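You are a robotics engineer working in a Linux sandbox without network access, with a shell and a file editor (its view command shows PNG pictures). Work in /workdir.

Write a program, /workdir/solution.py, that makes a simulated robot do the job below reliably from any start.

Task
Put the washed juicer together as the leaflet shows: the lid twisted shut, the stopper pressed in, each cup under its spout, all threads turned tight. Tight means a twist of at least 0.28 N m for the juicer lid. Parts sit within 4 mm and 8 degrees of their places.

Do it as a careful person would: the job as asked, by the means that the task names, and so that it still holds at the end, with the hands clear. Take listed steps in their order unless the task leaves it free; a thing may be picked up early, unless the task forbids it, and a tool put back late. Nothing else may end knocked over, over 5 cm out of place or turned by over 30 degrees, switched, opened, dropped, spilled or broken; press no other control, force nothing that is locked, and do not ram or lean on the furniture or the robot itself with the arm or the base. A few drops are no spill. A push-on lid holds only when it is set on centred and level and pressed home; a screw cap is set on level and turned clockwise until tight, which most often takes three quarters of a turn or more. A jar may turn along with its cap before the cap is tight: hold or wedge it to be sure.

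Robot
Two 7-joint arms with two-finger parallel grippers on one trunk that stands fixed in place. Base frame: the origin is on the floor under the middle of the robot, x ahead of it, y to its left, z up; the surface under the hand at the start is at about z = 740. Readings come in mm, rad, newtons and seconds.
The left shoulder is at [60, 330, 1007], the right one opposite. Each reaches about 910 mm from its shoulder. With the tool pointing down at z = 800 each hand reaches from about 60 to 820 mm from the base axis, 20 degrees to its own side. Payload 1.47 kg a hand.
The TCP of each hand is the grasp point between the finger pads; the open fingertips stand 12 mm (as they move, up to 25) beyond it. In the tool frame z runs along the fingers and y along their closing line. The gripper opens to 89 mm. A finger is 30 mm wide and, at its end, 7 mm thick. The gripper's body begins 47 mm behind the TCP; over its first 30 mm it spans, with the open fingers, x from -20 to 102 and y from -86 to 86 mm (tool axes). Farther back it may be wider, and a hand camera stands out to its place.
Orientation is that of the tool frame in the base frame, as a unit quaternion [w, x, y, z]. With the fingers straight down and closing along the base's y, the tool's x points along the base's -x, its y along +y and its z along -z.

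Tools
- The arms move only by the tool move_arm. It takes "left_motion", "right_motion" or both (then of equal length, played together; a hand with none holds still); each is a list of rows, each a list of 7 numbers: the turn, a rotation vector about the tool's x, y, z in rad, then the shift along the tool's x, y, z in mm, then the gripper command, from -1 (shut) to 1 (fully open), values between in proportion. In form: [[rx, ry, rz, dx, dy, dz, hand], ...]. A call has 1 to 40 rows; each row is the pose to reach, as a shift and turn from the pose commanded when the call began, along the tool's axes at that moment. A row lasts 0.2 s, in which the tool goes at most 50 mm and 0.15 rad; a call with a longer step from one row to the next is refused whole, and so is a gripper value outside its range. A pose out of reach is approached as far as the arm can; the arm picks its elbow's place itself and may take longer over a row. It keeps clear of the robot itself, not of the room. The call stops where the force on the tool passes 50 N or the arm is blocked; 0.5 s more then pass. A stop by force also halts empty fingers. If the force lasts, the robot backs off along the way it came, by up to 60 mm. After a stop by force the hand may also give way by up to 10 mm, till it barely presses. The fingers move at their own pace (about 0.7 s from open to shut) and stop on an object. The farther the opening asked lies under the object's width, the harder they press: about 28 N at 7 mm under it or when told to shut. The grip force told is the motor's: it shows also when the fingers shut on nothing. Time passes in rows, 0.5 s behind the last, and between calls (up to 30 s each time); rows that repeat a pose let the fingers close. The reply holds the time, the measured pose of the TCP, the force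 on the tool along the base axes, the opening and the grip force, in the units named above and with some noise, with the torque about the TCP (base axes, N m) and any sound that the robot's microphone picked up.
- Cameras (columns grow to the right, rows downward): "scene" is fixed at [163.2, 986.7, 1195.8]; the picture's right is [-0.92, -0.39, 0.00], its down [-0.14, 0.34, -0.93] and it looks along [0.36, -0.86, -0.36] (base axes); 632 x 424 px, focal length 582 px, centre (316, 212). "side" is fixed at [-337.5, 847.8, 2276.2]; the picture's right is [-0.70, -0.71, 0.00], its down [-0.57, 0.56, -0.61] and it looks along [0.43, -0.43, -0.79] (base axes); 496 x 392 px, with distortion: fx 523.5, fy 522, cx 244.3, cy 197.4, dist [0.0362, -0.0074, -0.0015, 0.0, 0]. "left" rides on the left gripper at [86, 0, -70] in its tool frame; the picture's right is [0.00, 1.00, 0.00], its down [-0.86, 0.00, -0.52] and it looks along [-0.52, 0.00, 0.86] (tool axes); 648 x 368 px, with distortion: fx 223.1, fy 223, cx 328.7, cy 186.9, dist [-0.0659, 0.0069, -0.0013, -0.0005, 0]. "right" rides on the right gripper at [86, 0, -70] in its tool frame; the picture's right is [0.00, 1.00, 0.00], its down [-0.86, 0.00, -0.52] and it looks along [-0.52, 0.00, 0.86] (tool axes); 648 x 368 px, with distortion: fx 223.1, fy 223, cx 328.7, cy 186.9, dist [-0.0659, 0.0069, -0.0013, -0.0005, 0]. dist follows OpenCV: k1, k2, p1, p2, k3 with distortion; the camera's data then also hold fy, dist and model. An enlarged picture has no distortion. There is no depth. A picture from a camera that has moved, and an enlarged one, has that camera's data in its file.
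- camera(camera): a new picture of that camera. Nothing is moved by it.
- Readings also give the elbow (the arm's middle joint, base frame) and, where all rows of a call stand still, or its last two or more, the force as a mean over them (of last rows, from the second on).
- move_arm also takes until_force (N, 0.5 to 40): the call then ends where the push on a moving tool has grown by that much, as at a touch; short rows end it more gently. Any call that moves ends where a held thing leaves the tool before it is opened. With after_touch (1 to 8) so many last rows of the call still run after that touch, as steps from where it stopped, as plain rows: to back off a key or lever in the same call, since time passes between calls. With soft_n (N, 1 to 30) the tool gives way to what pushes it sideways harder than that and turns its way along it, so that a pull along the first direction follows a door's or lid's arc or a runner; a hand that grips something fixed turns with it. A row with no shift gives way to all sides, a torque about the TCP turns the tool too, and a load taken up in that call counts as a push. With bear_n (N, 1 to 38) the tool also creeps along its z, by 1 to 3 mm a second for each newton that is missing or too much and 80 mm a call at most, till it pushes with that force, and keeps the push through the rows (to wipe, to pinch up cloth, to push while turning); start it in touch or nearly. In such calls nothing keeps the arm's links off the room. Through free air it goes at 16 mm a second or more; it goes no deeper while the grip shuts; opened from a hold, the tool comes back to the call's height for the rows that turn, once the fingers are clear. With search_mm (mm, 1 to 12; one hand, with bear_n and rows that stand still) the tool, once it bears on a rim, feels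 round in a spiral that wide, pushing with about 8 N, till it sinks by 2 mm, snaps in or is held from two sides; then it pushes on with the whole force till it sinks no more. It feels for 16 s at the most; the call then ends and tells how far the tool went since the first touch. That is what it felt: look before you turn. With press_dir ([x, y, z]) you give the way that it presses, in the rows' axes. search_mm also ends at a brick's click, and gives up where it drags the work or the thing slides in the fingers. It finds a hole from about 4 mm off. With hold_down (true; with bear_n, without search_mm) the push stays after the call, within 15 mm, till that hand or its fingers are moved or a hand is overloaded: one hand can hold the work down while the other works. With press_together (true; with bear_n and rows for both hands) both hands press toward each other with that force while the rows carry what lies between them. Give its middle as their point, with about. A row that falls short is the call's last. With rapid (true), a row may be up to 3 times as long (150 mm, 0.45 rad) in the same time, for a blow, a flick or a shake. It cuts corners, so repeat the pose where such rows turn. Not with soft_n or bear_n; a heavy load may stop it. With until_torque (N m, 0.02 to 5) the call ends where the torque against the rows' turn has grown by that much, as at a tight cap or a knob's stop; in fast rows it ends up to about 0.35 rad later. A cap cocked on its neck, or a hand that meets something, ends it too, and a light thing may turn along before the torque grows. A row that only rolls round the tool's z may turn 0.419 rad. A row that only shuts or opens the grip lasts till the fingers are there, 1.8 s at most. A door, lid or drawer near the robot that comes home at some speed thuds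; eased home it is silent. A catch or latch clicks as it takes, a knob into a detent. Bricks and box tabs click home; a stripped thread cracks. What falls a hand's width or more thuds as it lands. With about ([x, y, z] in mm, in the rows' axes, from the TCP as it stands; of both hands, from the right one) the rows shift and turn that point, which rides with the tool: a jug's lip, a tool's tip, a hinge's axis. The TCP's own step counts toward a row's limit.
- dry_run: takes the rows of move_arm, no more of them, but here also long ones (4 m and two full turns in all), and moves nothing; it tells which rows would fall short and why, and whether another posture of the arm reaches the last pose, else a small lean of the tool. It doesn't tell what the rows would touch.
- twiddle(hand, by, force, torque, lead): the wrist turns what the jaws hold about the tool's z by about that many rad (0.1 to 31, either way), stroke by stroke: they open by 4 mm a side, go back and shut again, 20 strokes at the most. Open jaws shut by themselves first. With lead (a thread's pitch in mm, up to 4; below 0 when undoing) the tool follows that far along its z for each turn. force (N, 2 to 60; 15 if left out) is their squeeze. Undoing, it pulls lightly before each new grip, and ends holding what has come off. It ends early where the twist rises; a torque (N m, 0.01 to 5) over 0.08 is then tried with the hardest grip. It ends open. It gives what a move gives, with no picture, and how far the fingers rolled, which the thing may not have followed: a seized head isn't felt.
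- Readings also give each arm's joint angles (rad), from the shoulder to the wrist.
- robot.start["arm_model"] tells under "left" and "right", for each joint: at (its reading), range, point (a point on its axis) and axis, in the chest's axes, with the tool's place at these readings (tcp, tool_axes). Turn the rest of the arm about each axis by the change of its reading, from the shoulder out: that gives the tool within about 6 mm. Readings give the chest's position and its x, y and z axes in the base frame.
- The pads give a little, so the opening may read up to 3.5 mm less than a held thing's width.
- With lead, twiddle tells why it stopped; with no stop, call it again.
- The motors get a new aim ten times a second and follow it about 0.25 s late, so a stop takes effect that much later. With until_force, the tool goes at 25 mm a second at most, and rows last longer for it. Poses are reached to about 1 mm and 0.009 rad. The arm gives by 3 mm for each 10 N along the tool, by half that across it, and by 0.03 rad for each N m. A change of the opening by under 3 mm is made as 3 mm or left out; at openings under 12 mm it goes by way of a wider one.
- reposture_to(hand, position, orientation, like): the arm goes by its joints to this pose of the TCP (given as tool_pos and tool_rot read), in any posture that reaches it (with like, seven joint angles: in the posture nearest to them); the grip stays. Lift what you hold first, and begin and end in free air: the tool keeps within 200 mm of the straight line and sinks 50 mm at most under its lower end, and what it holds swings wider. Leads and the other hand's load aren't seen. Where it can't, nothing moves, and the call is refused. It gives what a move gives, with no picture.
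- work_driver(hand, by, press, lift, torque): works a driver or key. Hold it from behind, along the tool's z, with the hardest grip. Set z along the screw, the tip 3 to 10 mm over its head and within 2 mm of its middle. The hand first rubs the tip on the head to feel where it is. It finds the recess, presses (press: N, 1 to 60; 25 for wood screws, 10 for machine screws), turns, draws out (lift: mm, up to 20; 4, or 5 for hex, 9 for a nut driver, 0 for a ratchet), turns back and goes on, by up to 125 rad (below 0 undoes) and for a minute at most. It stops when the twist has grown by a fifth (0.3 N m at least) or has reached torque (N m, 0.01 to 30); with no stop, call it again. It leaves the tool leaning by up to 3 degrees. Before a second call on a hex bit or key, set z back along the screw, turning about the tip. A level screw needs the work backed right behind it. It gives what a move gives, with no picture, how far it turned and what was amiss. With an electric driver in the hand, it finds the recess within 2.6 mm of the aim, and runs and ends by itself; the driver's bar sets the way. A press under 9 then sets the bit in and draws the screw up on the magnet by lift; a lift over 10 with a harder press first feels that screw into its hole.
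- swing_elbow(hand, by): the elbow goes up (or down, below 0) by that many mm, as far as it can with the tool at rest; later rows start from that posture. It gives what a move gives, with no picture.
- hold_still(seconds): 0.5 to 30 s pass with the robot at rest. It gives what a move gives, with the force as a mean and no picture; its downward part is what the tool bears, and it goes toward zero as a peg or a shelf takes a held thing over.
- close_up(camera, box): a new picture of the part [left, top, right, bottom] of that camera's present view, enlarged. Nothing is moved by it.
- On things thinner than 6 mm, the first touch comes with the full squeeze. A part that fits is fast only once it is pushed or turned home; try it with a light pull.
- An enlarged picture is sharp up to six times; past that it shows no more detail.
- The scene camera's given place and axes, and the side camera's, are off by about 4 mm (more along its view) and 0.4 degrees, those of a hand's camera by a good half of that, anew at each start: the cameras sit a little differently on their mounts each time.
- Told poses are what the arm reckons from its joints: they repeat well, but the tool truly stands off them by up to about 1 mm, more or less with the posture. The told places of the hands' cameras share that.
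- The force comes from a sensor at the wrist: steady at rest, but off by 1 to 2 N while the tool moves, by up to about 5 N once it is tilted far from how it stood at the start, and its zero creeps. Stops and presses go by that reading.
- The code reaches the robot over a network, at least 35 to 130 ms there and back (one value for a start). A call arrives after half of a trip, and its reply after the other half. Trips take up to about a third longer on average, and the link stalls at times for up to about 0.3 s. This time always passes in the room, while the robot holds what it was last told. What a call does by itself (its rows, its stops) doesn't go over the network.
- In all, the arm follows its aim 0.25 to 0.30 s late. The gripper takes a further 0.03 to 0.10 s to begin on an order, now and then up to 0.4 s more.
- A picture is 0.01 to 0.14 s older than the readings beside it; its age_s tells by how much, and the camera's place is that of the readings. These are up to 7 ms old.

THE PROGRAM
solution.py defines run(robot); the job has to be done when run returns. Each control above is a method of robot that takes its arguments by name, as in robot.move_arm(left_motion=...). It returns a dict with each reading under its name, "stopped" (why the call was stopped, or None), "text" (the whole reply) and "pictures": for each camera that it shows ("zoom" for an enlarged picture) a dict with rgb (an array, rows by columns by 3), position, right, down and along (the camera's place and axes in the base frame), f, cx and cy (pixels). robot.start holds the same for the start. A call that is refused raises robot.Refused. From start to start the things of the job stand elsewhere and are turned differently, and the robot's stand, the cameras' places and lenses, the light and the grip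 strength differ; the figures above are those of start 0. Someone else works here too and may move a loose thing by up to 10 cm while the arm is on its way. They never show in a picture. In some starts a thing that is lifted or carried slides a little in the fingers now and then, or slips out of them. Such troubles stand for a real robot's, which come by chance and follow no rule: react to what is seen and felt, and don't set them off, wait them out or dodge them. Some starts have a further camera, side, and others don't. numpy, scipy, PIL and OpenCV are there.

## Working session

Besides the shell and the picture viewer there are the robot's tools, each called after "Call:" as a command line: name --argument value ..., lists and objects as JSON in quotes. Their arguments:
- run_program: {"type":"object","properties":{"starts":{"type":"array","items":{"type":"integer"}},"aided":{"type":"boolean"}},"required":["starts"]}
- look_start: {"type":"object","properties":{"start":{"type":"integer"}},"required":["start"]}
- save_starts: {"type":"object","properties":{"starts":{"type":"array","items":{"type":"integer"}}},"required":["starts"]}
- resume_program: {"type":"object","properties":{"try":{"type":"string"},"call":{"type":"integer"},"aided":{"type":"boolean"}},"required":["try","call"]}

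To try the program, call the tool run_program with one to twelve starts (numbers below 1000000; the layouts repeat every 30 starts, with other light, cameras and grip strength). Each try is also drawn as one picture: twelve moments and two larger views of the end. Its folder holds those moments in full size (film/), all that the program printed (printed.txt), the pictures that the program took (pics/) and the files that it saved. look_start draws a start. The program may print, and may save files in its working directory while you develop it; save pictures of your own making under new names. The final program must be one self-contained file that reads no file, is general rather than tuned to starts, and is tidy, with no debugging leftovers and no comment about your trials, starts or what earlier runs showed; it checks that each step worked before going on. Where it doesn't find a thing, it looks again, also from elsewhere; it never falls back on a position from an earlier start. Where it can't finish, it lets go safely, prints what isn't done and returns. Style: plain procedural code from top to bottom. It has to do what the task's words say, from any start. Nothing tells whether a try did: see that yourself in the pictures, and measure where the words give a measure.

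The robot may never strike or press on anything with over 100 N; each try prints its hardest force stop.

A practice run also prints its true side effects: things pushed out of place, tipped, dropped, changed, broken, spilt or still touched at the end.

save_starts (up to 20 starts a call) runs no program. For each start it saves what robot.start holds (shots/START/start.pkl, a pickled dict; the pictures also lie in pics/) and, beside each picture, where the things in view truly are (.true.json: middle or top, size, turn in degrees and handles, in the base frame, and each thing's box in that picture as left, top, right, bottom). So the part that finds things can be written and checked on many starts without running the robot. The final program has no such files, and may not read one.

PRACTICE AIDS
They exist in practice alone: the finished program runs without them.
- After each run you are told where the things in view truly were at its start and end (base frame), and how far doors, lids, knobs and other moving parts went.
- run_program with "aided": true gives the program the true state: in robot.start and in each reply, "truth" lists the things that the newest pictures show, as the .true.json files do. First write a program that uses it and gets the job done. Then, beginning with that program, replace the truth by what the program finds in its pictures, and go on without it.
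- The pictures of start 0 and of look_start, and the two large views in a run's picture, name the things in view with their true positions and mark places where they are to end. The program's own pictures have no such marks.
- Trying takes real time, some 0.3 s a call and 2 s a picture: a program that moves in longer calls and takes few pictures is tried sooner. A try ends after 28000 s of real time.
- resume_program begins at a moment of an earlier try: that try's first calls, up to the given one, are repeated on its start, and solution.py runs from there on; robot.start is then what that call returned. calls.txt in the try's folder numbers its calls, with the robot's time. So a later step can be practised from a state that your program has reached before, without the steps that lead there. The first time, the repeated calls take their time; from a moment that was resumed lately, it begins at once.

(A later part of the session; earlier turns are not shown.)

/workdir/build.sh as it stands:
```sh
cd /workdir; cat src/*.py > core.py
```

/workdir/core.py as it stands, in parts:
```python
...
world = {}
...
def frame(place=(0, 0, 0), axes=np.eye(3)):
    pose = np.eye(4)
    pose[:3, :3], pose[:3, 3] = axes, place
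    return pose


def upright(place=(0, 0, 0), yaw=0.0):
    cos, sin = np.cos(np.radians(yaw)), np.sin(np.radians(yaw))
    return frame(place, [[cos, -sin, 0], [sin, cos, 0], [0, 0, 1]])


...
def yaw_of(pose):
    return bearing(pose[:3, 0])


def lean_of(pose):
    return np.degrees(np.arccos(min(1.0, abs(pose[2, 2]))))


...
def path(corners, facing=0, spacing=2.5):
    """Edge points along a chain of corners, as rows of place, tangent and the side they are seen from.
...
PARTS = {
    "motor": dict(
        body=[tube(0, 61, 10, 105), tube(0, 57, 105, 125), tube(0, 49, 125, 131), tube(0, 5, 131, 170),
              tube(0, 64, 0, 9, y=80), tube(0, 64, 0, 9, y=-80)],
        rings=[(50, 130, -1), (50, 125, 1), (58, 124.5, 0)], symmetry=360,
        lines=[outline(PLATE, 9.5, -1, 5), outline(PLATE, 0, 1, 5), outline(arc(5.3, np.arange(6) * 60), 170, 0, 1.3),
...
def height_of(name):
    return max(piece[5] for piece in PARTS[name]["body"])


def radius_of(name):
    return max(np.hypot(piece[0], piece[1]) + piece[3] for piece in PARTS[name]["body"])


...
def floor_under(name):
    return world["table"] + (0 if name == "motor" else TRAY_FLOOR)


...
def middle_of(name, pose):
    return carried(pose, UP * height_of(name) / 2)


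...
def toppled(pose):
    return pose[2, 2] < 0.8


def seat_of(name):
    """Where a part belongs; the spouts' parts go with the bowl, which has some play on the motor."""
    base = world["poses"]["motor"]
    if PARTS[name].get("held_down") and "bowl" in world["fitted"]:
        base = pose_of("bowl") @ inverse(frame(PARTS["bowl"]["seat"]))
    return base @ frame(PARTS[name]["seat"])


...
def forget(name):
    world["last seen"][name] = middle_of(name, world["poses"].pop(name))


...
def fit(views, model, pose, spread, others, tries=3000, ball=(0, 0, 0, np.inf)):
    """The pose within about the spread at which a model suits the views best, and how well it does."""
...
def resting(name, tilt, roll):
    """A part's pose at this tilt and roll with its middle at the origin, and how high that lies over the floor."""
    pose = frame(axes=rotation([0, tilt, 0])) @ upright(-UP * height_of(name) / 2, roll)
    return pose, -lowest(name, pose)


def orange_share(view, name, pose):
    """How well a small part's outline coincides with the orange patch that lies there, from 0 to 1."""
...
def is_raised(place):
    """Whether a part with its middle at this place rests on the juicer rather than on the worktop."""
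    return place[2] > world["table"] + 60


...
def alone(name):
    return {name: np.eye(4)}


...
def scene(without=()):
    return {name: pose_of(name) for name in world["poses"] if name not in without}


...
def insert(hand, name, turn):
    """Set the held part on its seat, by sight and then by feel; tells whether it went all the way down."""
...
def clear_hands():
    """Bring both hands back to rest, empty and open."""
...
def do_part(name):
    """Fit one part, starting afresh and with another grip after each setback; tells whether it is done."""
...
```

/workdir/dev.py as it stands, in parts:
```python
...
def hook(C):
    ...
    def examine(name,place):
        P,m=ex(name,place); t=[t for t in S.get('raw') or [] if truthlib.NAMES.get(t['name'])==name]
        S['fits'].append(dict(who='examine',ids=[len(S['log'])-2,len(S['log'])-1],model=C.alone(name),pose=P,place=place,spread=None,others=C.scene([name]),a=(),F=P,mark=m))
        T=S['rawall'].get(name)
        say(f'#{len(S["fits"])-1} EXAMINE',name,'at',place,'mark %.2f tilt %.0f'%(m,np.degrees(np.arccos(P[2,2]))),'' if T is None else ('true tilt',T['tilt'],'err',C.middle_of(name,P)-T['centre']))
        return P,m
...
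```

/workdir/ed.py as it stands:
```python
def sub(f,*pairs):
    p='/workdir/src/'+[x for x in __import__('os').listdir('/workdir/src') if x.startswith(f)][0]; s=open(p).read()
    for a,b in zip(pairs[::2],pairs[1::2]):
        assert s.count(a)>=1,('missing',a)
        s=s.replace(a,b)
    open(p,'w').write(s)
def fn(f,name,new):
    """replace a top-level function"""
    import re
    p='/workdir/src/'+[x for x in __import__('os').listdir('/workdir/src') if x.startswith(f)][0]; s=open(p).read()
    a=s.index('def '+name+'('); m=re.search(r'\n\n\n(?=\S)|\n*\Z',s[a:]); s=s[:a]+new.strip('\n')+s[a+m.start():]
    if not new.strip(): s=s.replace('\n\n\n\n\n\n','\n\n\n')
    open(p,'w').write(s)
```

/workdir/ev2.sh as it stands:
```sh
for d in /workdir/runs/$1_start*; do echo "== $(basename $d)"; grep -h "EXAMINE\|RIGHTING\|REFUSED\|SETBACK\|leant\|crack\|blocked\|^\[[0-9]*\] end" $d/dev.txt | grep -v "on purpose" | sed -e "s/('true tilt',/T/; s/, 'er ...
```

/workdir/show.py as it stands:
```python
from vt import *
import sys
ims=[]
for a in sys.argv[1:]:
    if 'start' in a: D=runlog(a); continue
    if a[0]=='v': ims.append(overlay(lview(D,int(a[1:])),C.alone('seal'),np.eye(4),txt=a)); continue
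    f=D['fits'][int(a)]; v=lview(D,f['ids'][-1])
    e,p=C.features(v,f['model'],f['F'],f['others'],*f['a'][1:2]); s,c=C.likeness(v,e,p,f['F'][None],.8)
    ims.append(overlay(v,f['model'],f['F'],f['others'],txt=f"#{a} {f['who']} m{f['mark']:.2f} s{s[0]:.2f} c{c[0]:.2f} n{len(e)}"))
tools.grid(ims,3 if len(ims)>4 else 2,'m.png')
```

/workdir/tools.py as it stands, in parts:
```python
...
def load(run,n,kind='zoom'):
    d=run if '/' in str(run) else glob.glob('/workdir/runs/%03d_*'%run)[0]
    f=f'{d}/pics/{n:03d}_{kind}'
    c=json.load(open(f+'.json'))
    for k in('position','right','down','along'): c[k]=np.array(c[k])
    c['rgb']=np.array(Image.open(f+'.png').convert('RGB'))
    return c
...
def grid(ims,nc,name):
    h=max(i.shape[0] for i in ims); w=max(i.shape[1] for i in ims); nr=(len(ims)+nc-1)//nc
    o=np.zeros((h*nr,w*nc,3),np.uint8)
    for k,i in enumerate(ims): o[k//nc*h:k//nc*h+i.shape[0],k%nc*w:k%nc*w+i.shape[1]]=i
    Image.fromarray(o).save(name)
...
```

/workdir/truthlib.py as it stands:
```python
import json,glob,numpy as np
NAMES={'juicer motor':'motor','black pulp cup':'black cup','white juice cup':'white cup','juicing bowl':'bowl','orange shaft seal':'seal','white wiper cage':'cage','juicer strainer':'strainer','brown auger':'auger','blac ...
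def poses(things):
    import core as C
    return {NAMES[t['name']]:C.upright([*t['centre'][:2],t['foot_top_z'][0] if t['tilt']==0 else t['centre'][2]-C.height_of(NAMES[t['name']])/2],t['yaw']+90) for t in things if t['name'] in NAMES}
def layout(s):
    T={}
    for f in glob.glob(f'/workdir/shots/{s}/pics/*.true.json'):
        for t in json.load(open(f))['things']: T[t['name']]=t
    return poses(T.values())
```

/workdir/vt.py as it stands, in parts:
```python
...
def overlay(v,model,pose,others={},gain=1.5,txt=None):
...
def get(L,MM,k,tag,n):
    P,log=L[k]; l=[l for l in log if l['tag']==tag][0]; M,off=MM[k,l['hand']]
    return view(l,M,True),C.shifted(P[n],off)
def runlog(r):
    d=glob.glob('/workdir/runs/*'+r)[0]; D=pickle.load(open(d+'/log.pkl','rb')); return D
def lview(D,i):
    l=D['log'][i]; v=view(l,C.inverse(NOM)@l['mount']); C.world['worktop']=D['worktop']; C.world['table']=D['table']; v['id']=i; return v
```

```bash
cd /workdir && for s in 0 9 11 15 18; do echo "== $s"; tac runs/051_start$s/dev.txt | sed '/DROP/q' | tac | grep -h "DROP\|SETBACK\|EXAMINE\|RIGHTING" | sed -e "s/('true tilt',/T/; s/, 'err', array(/ /" | grep -v "on purpose" | awk '/RIGHTING/{k=$3 $4 $6; if(k==last) next; last=k} !/RIGHTING/{last=""} {print}' | cut -c1-125 | head -10; done
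```

```text
== 0
[795] DROP hopper from [ 479.4   81.6 1051.7] seat [ 507.4  109.9 1013. ]
[829] #1451 EXAMINE hopper at [426.1  74.2 781.8] mark 0.10 tilt 65 T 168 [39.1, 68.1, 10.6]))
[843] #1475 EXAMINE hopper at [443.6  28.7 781.3] mark 0.20 tilt 78 T 168 [60.2, 40.9, 14.2]))
[858] #1499 EXAMINE hopper at [402.8 -25.9 765.1] mark 0.20 tilt 55 T 168 [-0.3, -6.4, 12.1]))
[890] #1661 EXAMINE hopper at [404.6 -13.1 779.2] mark 0.20 tilt 53 T 168 [ 5.6, -2.3, 13.3]))
[905] #1685 EXAMINE hopper at [424.5 -17.2 783.3] mark 0.21 tilt 47 T 168 [ 2.8, -0.2, 12. ]))
[920] #1709 EXAMINE hopper at [441.   22.4 783.3] mark 0.16 tilt 83 T 168 [35.9, 43. , 11.6]))
[948] #1871 EXAMINE hopper at [419.7 137.1 783.9] mark 0.07 tilt 75 T 168 [ 45.7, 166.2,  12. ]))
[960] #1895 EXAMINE hopper at [419.1 100.7 781.5] mark 0.09 tilt 68 T 168 [ 38. , 115.7,  11. ]))
[975] #1909 EXAMINE hopper at [416.4   9.4 783.3] mark 0.22 tilt 0 T 168 [-1.7,  5.2, -8.8]))
== 9
[649] DROP hopper from [ 574.6   -7.1 1050.6] seat [ 546.    21.3 1013. ]
[685] #852 EXAMINE hopper at [427.5  73.6 784.2] mark 0.23 tilt 75 T 61 [-343.5,   49.6,    8.9]))
[700] #876 EXAMINE hopper at [735.9 162.1 765.1] mark 0.18 tilt 76 T 61 [-59.2, 140.3,   6. ]))
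[731] #998 EXAMINE hopper at [431.3 -30.3 785.1] mark 0.06 tilt 79 T 61 [-347.7,  -56.4,    9. ]))
[745] #1022 EXAMINE hopper at [758.8 171.7 764.7] mark 0.19 tilt 63 T 61 [-32.8, 145.4,  10.1]))
[775] #1184 EXAMINE hopper at [487.7 -74.4 779.7] mark 0.21 tilt 57 T 61 [-276. ,  -84. ,    6.5]))
[787] #1208 EXAMINE hopper at [427.8 134.  781.9] mark 0.10 tilt 65 T 61 [-375. ,  132.1,    6.9]))
[800] #1232 EXAMINE hopper at [486.9 115.2 781.5] mark 0.07 tilt 65 T 61 [-313.2,  100.2,    8. ]))
== 11
[459] DROP auger from [644.  126.1 975. ] seat [644.5 100.4 885.8]
[494] #635 EXAMINE auger at [644.5 100.4 929.3] mark 0.17 tilt 85 T 89 [11. , 10.3, 14.8]))
[510] #694 EXAMINE auger at [720.4  47.6 771.1] mark 0.08 tilt 82 T 89 [  38.5,  -74.5, -160.9]))
[527] #753 EXAMINE auger at [745.1  27.2 771. ] mark 0.04 tilt 48 T 89 [  83.7,  -75.5, -150.8]))
[558] #1224 EXAMINE auger at [644.5 100.4 929.3] mark 0.17 tilt 85 T 89 [11.2,  9.5, 14.3]))
[572] #1283 EXAMINE auger at [718.6  99.  769.5] mark 0.07 tilt 64 T 89 [  78.5,   31.5, -156.9]))
[586] #1342 EXAMINE auger at [713.2 139.4 770.8] mark 0.12 tilt 88 T 89 [  66.5,   50.3, -160.6]))
[615] #1813 EXAMINE auger at [644.5 100.4 929.3] mark 0.19 tilt 83 T 89 [11. , 10.2, 14.5]))
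[633] #1872 EXAMINE auger at [739.1  -7.3 783.8] mark 0.11 tilt 78 T 89 [  78.6, -138.4, -154.5]))
[650] #1931 EXAMINE auger at [734.2   4.2 771.8] mark 0.06 tilt 67 T 89 [  79.4,  -60.6, -156.3]))
== 15
[214] DROP seal from [604.7  62.4 916.9] seat [604.8  62.8 876.8]
[251] #137 EXAMINE seal at [604.8  62.8 884.3] mark 0.27 tilt 18 T 24 [  0.3,   0.9, -18.1]))
[267] #139 EXAMINE seal at [652.  -64.  749.3] mark 0.01 tilt 0 T 24 [  40.1, -126.3, -158.3]))
[299] #163 EXAMINE seal at [604.8  62.8 884.3] mark 0.28 tilt 18 T 24 [  0.1,   0.8, -17.8]))
[312] #165 EXAMINE seal at [660.  172.  749.3] mark 0.01 tilt 0 T 24 [  46.5,  110.5, -158.4]))
[340] #189 EXAMINE seal at [604.8  62.8 884.3] mark 0.28 tilt 18 T 24 [  0.1,   1. , -18.7]))
== 18
[380] DROP cage from [641.8  68.1 942.1] seat [642.1  67.7 876. ]
[416] #373 EXAMINE cage at [642.1  67.7 911.5] mark 0.19 tilt 101 T 36 [  2.2,  10.9, -27.6]))
[430] #402 EXAMINE cage at [730.1   7.2 797.9] mark 0.23 tilt 86 T 90 [  17.5, -538.6,  743.5]))
[444] #463 EXAMINE cage at [748.5 -10.7 799.5] mark 0.08 tilt 95 T 90 [  48.9, -537.8,  757.4]))
[476] #684 EXAMINE cage at [642.1  67.7 911.5] mark 0.17 tilt 3 T 90 [ -24.2, -483.8,  854.1]))
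[487] #713 EXAMINE cage at [370.2  51.9 798. ] mark 0.33 tilt 93 T 90 [-301. , -495.2,  743.8]))
[487] RIGHTING cage left width 5 from -24/52 to -60/50 at [470. 140. 740.] upright
[497] SETBACK set_aside the cage is not where it was
[532] #933 EXAMINE cage at [371.9  32.2 797.1] mark 0.18 tilt 93 T 90 [-301.1, -531.6,  738.3]))
[544] #962 EXAMINE cage at [348.8  -0.4 797.9] mark 0.08 tilt 95 T 90 [-299.7, -544.2,  744.8]))
```

```bash
cd /workdir && python show.py 051_start11 635 051_start15 137 051_start18 373 051_start0 1909 && grep -A14 "DROP cage" runs/051_start18/dev.txt | cut -c1-150 | grep -v genexpr | head -8;  grep "^\[41[0-9]\]\|^\[42[0-9]\]" runs/051_start18/dev.txt | cut -c1-170 | head -8
```

```text
[380] DROP cage from [641.8  68.1 942.1] seat [642.1  67.7 876. ]
[380] SETBACK cage the cage was dropped on purpose
[382] TILTED {'name': 'white wiper cage', 'centre': [646.0, 75.0, 952.0], 'size': [107.0, 108.0, 65.0], 'yaw': -71.0, 'tilt': 36, 'foot_top_z': [882.0
[416] #313 fitted cage mark 0.10 chg [ 1.5  8.6 -3.5 -6.9  3.8  7.1] err [ -2.4   1.3 -43.7] yaw -12.1 lean 7.9
[416] #314 fitted cage mark 0.12 chg [ 4.2  3.5 -2.1 -4.2  4.2  1. ] err [ -2.   -2.2 -42.4] yaw 11.8 lean 6.0
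[416] #315 fitted cage mark 0.12 chg [ 3.9 -2.5 -1.7  2.4  3.5  3.2] err [  0.2  -5.2 -42.1] yaw 44.3 lean 4.3
[416] #316 fitted cage mark 0.15 chg [ 4.8  4.1  1.7 11.   6.1  0.3] err [ -8.   -2.5 -38. ] yaw 71.8 lean 12.6
[416] #317 fitted cage mark 0.12 chg [-1.9 -4.7 -2.5  5.6 -3.4 -6.9] err [  1.1  -6.6 -42.8] yaw 93.9 lean 6.6
[416] #318 fitted cage mark 0.13 chg [ 3.6  6.9  0.   8.2 -6.1 -6.5] err [-10.5 -11.5 -39.9] yaw 124.1 lean 10.2
[416] #319 fitted cage mark -0.02 chg [-15.9   9.4   0.7  -0.1   3.5  14. ] err [-6.5  2.   8. ] yaw 169.1 lean 86.5
[416] #320 fitted cage mark 0.05 chg [-2.7 13.1  0.1 -0.   0.5 13.2] err [-1.2  9.3  5.8] yaw -161.5 lean 89.5
```

View /workdir/m.png

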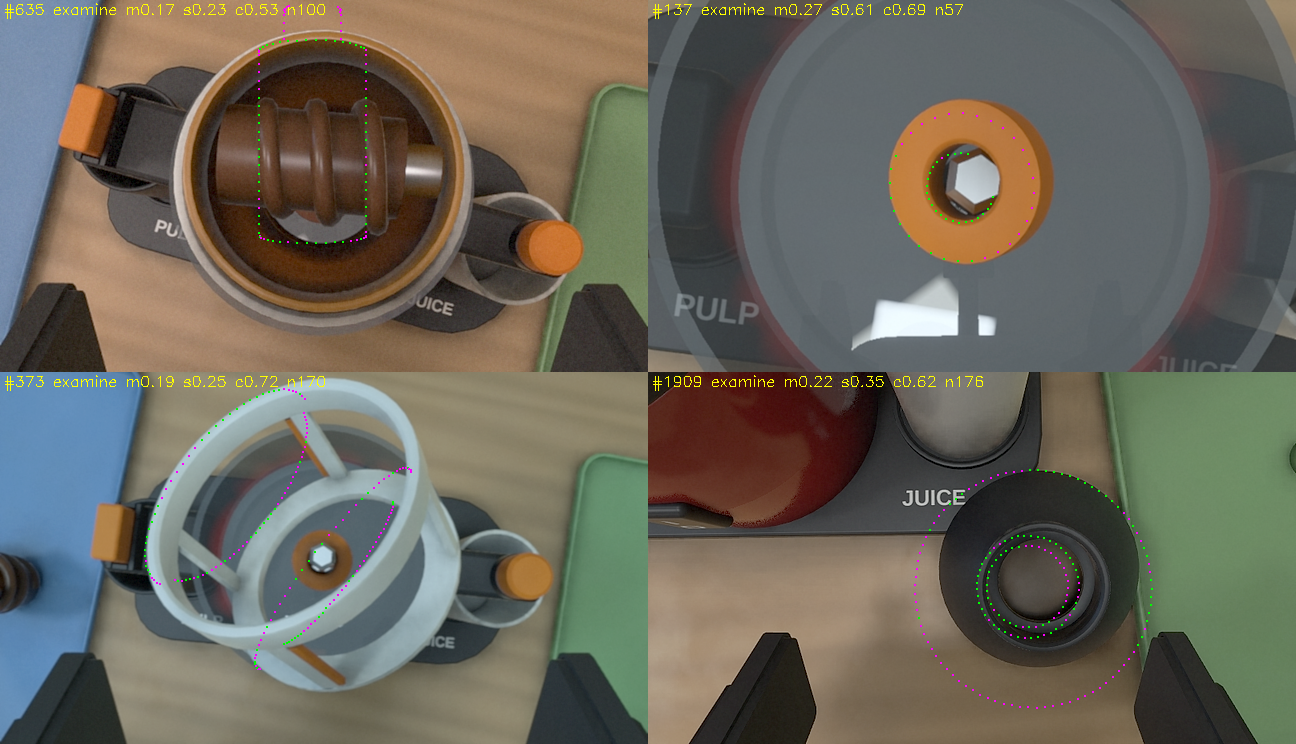

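```bash
cd /workdir && cp core.py core_v7b.py && cat > e24.py <<'EOF'
from ed import *
fn('e', 'fit_fallen', '''def ways_to_rest(name, place, reach):
    """The ways a part may stand, lean or lie near a place: its pose about its middle, the middle's, and the spread."""
    part = PARTS[name]
    ways = [(0, 0, heading) for heading in range(0, part.get("symmetry", 30), 30)]
    ways += [(*rest, heading) for rest in part.get("fallen", {}).get("rests", []) for heading in range(0, 360, 30)]
    if is_raised(place):
        ways += itertools.product((14, 28), range(0, part.get("symmetry", 90), 90), range(0, 360, 45))
    for tilt, roll, heading in ways:
        pose, height = resting(name, tilt, roll)
        turns = (3, 6, 10) if tilt else (6, 6, 10 * ("symmetry" in part))
        if not is_raised(place):
            yield pose, upright((*place[:2], floor_under(name) + height + 1), heading), (reach, reach, 3, *turns)
            continue
        # On the juicer it may be stuck anywhere between its entry and its seat.
        depth, aside = part["entry"] - part["seat"][2], (not toppled(pose)) * tilt * height_of(name) / 220
        for rise in np.arange(0, depth, max(10, 0.4 * depth)):
            yield pose, upright(place, heading) @ frame((aside, 0, rise)), (reach, reach, max(3, depth / 8), *turns)


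def fit_fallen(views, name, place, reach, tries):
    """Fit a part near a place, trying each way that it may rest there."""
    def fitted(pose, middle, spread):
        middle, mark = fit(views, {name: pose}, middle, spread, scene(without=[name]), tries)
        if PARTS[name]["paint"][0][0] == "orange":
            mark *= 0.2 + np.mean([orange_share(view, name, middle @ pose) for view in views])
        return dict(rank=mark * (1 + 0.4 * toppled(middle @ pose)), pose=pose, middle=middle, mark=mark)

    found = [fitted(*way) for way in ways_to_rest(name, place, reach)]
    best, step = max(found, key=lambda each: each["rank"]), height_of(name) / 5
    if toppled(best["pose"]):
        # A part that lies also suits the views fairly well end for end, or shifted along its axis.
        for flip, shift in itertools.product((0, 180), range(-2, 3)):
            middle = best["middle"] @ upright((shift * step, 0, 0), flip)
            found.append(fitted(best["pose"], middle, (step / 3, 2, 2, 3, 4, 4)))
    elif is_raised(place):
        for turn in PARTS[name].get("alike", [0]):
            found.append(fitted(best["pose"] @ upright(yaw=turn), best["middle"], (2, 2, 3, 4, 4, 10)))
    best = max(found, key=lambda each: each["rank"])
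    return best["middle"] @ best["pose"], best["mark"]
''')
EOF
python e24.py && sh build.sh && awk 'length>120' core.py; cat > t23.py <<'EOF'
from vt import *
import truthlib,sys,os
k=0
for f in sorted(glob.glob('/workdir/runs/05*_start*/dev.txt')):
    d=f.split('/')[-2]
    if not any('EXAMINE' in l and float(l.split('at [')[1].split(']')[0].split()[2])>802.2 for l in open(f)): continue
    k+=1
    if k%2!=int(sys.argv[1]): continue
    D=runlog(d); done=set()
    for i,F in enumerate(D['fits']):
        if F['who']!='examine' or F['place'][2]<802.2: continue
        n=list(F['model'])[0]; V=[lview(D,j) for j in F['ids']]
        if n in done: continue
        done.add(n)
        C.world['poses']=dict(F['others']); C.world['fitted']={}
        size=np.hypot(C.height_of(n)/2,C.radius_of(n)); t=time.time()
        P,m=C.fit_fallen(V,n,F['place'],4+size/12,1500)
        T=[t for t in D['log'][F['ids'][-1]]['raw'] or [] if truthlib.NAMES.get(t['name'])==n]
        print(d,i,n,'old %.2f new %.2f tilt %.0f'%(F['mark'],m,np.degrees(np.arccos(P[2,2]))),(T[0]['tilt'],(C.middle_of(n,P)-T[0]['centre']).round(1).tolist()) if T else '','%.0fs'%(time.time()-t),flush=True)
EOF
(OMP_NUM_THREADS=1 timeout 560 python t23.py 0 > o0.txt 2>&1 &) ; OMP_NUM_THREADS=1 timeout 560 python t23.py 1 > o1.txt 2>&1; sleep 15; cat o0.txt o1.txt
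```

```text
050_start10 400 white cup old 0.15 new 0.15 tilt 77 (91, [115.0, 19.9, 31.0]) 15s
050_start22 561 bowl old 0.50 new 0.57 tilt 0 (0, [0.4, 0.1, -0.6]) 75s
051_start11 635 auger old 0.17 new 0.27 tilt 90 (89, [-2.1, 14.2, -0.2]) 72s
051_start18 373 cage old 0.19 new 0.53 tilt 36 (36, [-0.6, 0.1, -0.4]) 48s
051_start24 409 strainer old 0.69 new 0.69 tilt 16 (16, [-0.2, 0.2, 1.0]) 36s
050_start1 400 white cup old 0.13 new 0.21 tilt 13 (90, [18.3, 102.6, 13.4]) 13s
050_start14 393 strainer old 0.40 new 0.59 tilt 11 (13, [0.0, 0.9, -0.3]) 37s
050_start6 577 auger old 0.30 new 0.48 tilt 27 (27, [-0.3, 0.6, 1.1]) 71s
051_start15 137 seal old 0.27 new 0.85 tilt 24 (24, [0.1, -0.5, -0.6]) 7s
051_start20 2779 lid old 0.51 new 0.50 tilt 0 (0, [-0.1, 0.2, -0.1]) 5s
051_start4 1587 auger old 0.46 new 0.46 tilt 23 (24, [-0.5, 0.4, 1.0]) 70s
051_start9 653 auger old 0.53 new 0.53 tilt 1 (0, [-0.4, 0.3, -1.0]) 67s
```

```bash
cd /workdir && sed -n '212,216p' runs/051_start15/calls.txt | cut -c1-110; sed -n '378,382p' runs/051_start18/calls.txt | cut -c1-110; cat > resume1.py <<'EOF'
import core as C, dev, pickle, numpy as np, traceback
def run(robot):
    S,save=dev.hook(C); W=C.world
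    d,call,name=('051_start15',214,'seal') if robot.start['time']<400 else ('051_start18',380,'cage')
    D=pickle.load(open(f'/workdir/runs/{d}/log.pkl','rb')); snap=D['snap'][max(k for k in D['snap'] if k<=call)]
    W.clear(); W.update(snap); W.update(robot=robot,reading=robot.start); W['tried grips']=[]
    for h in C.HANDS: W['asked'][h]=robot.start[h+'_opening']
    W['poses'][name]=C.seat_of(name); C.forget(name)
    try:
        C.clear_hands(); print(name,C.do_part(name)); C.clear_hands()
    except Exception as e: print('EXC',repr(e)); traceback.print_exc(file=S['out'])
    finally: save()
EOF
cat > solution.py <<'EOF'
import sys; sys.path.insert(0,'/workdir')
import resume1
def run(robot): resume1.run(robot)
EOF
```

```text
212 287.0 s move_arm
213 288.0 s move_arm
214 289.1 s hold_still
215 290.6 s move_arm
216 292.3 s move_arm
378 507.0 s move_arm
379 508.0 s move_arm
380 509.2 s hold_still
381 510.4 s move_arm
382 512.4 s reposture_to
```

Call:
resume_program --try "051_start15" --call 214 --aided true

```text
start 15: the program ran to its end; ended at 416 s after 93 calls; force stops 0; side effects: none; picture: runs/052_start15/film.png
truly, at the start (base frame, mm): juicer motor middle [605.0, 63.0, 825.0], turned -88.0 degrees; black pulp cup middle [440.0, 282.0, 794.0], turned -89.0 degrees; white juice cup middle [436.0, -350.0, 794.0], turned -90.0 degrees; juicing bowl middle [651.0, 376.0, 777.0], turned -89.0 degrees; orange shaft seal middle [556.0, -155.0, 748.0], turned -90.0 degrees; white wiper cage middle [658.0, -182.0, 776.0], turned -90.0 degrees; juicer strainer middle [661.0, -330.0, 782.0], turned -90.0 degrees; brown auger middle [538.0, 305.0, 784.0], turned -89.0 degrees; black hopper middle [455.0, -180.0, 765.0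], turned -90.0 degrees; red pusher middle [540.0, -350.0, 790.0], turned -90.0 degrees; orange pulp gate middle [513.0, -277.0, 762.0], turned -90.0 degrees; juicer lid middle [468.0, 437.0, 798.0], turned -89.0 degrees; orange juice stopper middle [546.0, -220.0, 757.0], turned -90.0 degrees; green tray middle [558.0, -255.0, 748.0], turned -90.0 degrees
truly, at the end (base frame, mm): juicer motor middle [605.0, 63.0, 825.0], turned -88.0 degrees; black pulp cup middle [601.0, 167.0, 800.0], turned -148.0 degrees; white juice cup middle [608.0, -42.0, 800.0], turned -29.0 degrees; juicing bowl middle [604.0, 63.0, 898.0], turned -88.0 degrees; orange shaft seal middle [604.0, 63.0, 881.0], turned -28.0 degrees; white wiper cage middle [658.0, -182.0, 776.0], turned -90.0 degrees; juicer strainer middle [661.0, -330.0, 782.0], turned -90.0 degrees; brown auger middle [538.0, 305.0, 784.0], turned -89.0 degrees; black hopper middle [455.0, -180.0, 765.0], turned -90.0 degrees; red pusher middle [540.0, -350.0, 790.0], turned -90.0 degrees; orange pulp gate middle [513.0, -277.0, 762.0], turned -90.0 degrees; juicer lid middle [468.0, 437.0, 798.0], turned -89.0 degrees; orange juice stopper middle [546.0, -220.0, 757.0], turned -90.0 degrees; tea towel middle [150.0, -625.0, 999.0], its own corners [[365.0, -619.0, 847.0], [-53.0, -613.0, 833.0], [-62.0, -632.0, 852.0], [345.0, -641.0, 835.0]], 6% lying open
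seal True
```

Call:
resume_program --try "051_start18" --call 380 --aided true

```text
start 18: the program ran to its end; ended at 671 s after 83 calls; force stops 0; side effects: none; picture: runs/053_start18/film.png
truly, at the start (base frame, mm): juicer motor middle [642.0, 69.0, 825.0], turned -85.0 degrees; black pulp cup middle [488.0, 283.0, 794.0], turned -90.0 degrees; white juice cup middle [486.0, -350.0, 794.0], turned -90.0 degrees; juicing bowl middle [700.0, 375.0, 777.0], turned -90.0 degrees; orange shaft seal middle [606.0, -155.0, 748.0], turned -90.0 degrees; white wiper cage middle [708.0, -182.0, 776.0], turned -90.0 degrees; juicer strainer middle [711.0, -330.0, 782.0], turned -90.0 degrees; brown auger middle [586.0, 305.0, 784.0], turned -90.0 degrees; black hopper middle [505.0, -180.0, 765.0], turned -90.0 degrees; red pusher middle [590.0, -350.0, 790.0], turned -90.0 degrees; orange pulp gate middle [563.0, -277.0, 762.0], turned -90.0 degrees; juicer lid middle [518.0, 438.0, 798.0], turned -90.0 degrees; orange juice stopper middle [596.0, -220.0, 757.0], turned -90.0 degrees; blue tray middle [608.0, 375.0, 746.0], turned -90.0 degrees
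truly, at the end (base frame, mm): juicer motor middle [642.0, 69.0, 825.0], turned -85.0 degrees; black pulp cup middle [632.0, 174.0, 800.0], turned -145.0 degrees; white juice cup middle [651.0, -35.0, 800.0], turned -25.0 degrees; juicing bowl middle [642.0, 68.0, 898.0], turned -85.0 degrees; orange shaft seal middle [641.0, 69.0, 881.0], turned -39.0 degrees; white wiper cage middle [642.0, 67.0, 909.0], turned -39.0 degrees; juicer strainer middle [711.0, -330.0, 782.0], turned -90.0 degrees; brown auger middle [586.0, 305.0, 784.0], turned -90.0 degrees; black hopper middle [505.0, -180.0, 765.0], turned -90.0 degrees; red pusher middle [590.0, -350.0, 790.0], turned -90.0 degrees; orange pulp gate middle [633.0, 167.0, 907.0], turned -86.0 degrees; juicer lid middle [518.0, 438.0, 798.0], turned -90.0 degrees; orange juice stopper middle [649.0, -29.0, 905.0], turned -84.0 degrees; tea towel middle [200.0, -625.0, 999.0], its own corners [[416.0, -619.0, 847.0], [-3.0, -613.0, 833.0], [-12.0, -632.0, 852.0], [395.0, -641.0, 835.0]], 6% lying open
cage True
```

```bash
cd /workdir && cat > e25.py <<'EOF'
from ed import *
sub('e', '''        for turn in PARTS[name].get("alike", [0]):
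            found.append(fitted(best["pose"] @ upright(yaw=turn)''', '''        for turn in range(0, PARTS[name].get("symmetry", 20), 20):
            found.append(fitted(best["pose"] @ upright(yaw=turn)''')
EOF
python e25.py && sh build.sh && cat > t24.py <<'EOF'
from vt import *
import truthlib
ims=[]
for d,i in (('051_start18',373),('050_start6',577)):
    D=runlog(d); F=D['fits'][i]; n=list(F['model'])[0]; V=[lview(D,j) for j in F['ids']]
    C.world['poses']=dict(F['others']); C.world['fitted']={}
    size=np.hypot(C.height_of(n)/2,C.radius_of(n))
    P,m=C.fit_fallen(V,n,F['place'],4+size/12,1500)
    print(n,m,C.yaw_of(P),C.lean_of(P))
    ims.append(overlay(V[1],C.alone(n),P,F['others'],txt=n))
tools.grid(ims,2,'m.png')
EOF
python t24.py
```

```text
cage 0.5887232515076111 -79.5311216298827 35.570630752399964
auger 0.4957752119653593 26.70117804901658 26.32447887001948
```

View /workdir/m.png

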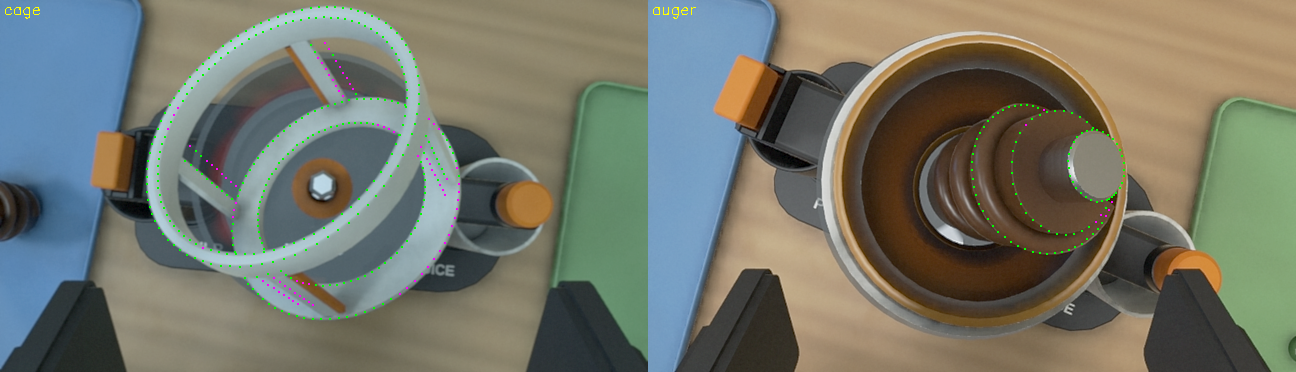

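```bash
cd /workdir && cp core.py solution.py && cp core.py final_v7.py && awk 'length>120' solution.py; python -m pyflakes solution.py 2>&1 | head; grep -n "open(\|import \|truth\|print(" solution.py; python - <<'EOF'
import ast,re
src=open('/workdir/solution.py').read()
for n in ast.parse(src).body:
    if isinstance(n,ast.FunctionDef) and len(re.findall(r'\b'+n.name+r'\b',src))<2: print('unused',n.name)
print(len(src.splitlines()),'lines')
EOF
```

```text
python3.13: No module named pyflakes
7:import functools
8:import itertools
9:import re
11:import cv2
12:import numpy as np
13:from scipy.optimize import least_squares
14:from scipy.spatial.transform import Rotation
1712:                print(f"{name}: not found")
1722:            print(f"{name}: {setback}")
1742:            print(f"clearing the hands: {setback}")
1746:    print("Not done: " + ", ".join(missing) if missing else "The juicer is put together.")
1746 lines
```

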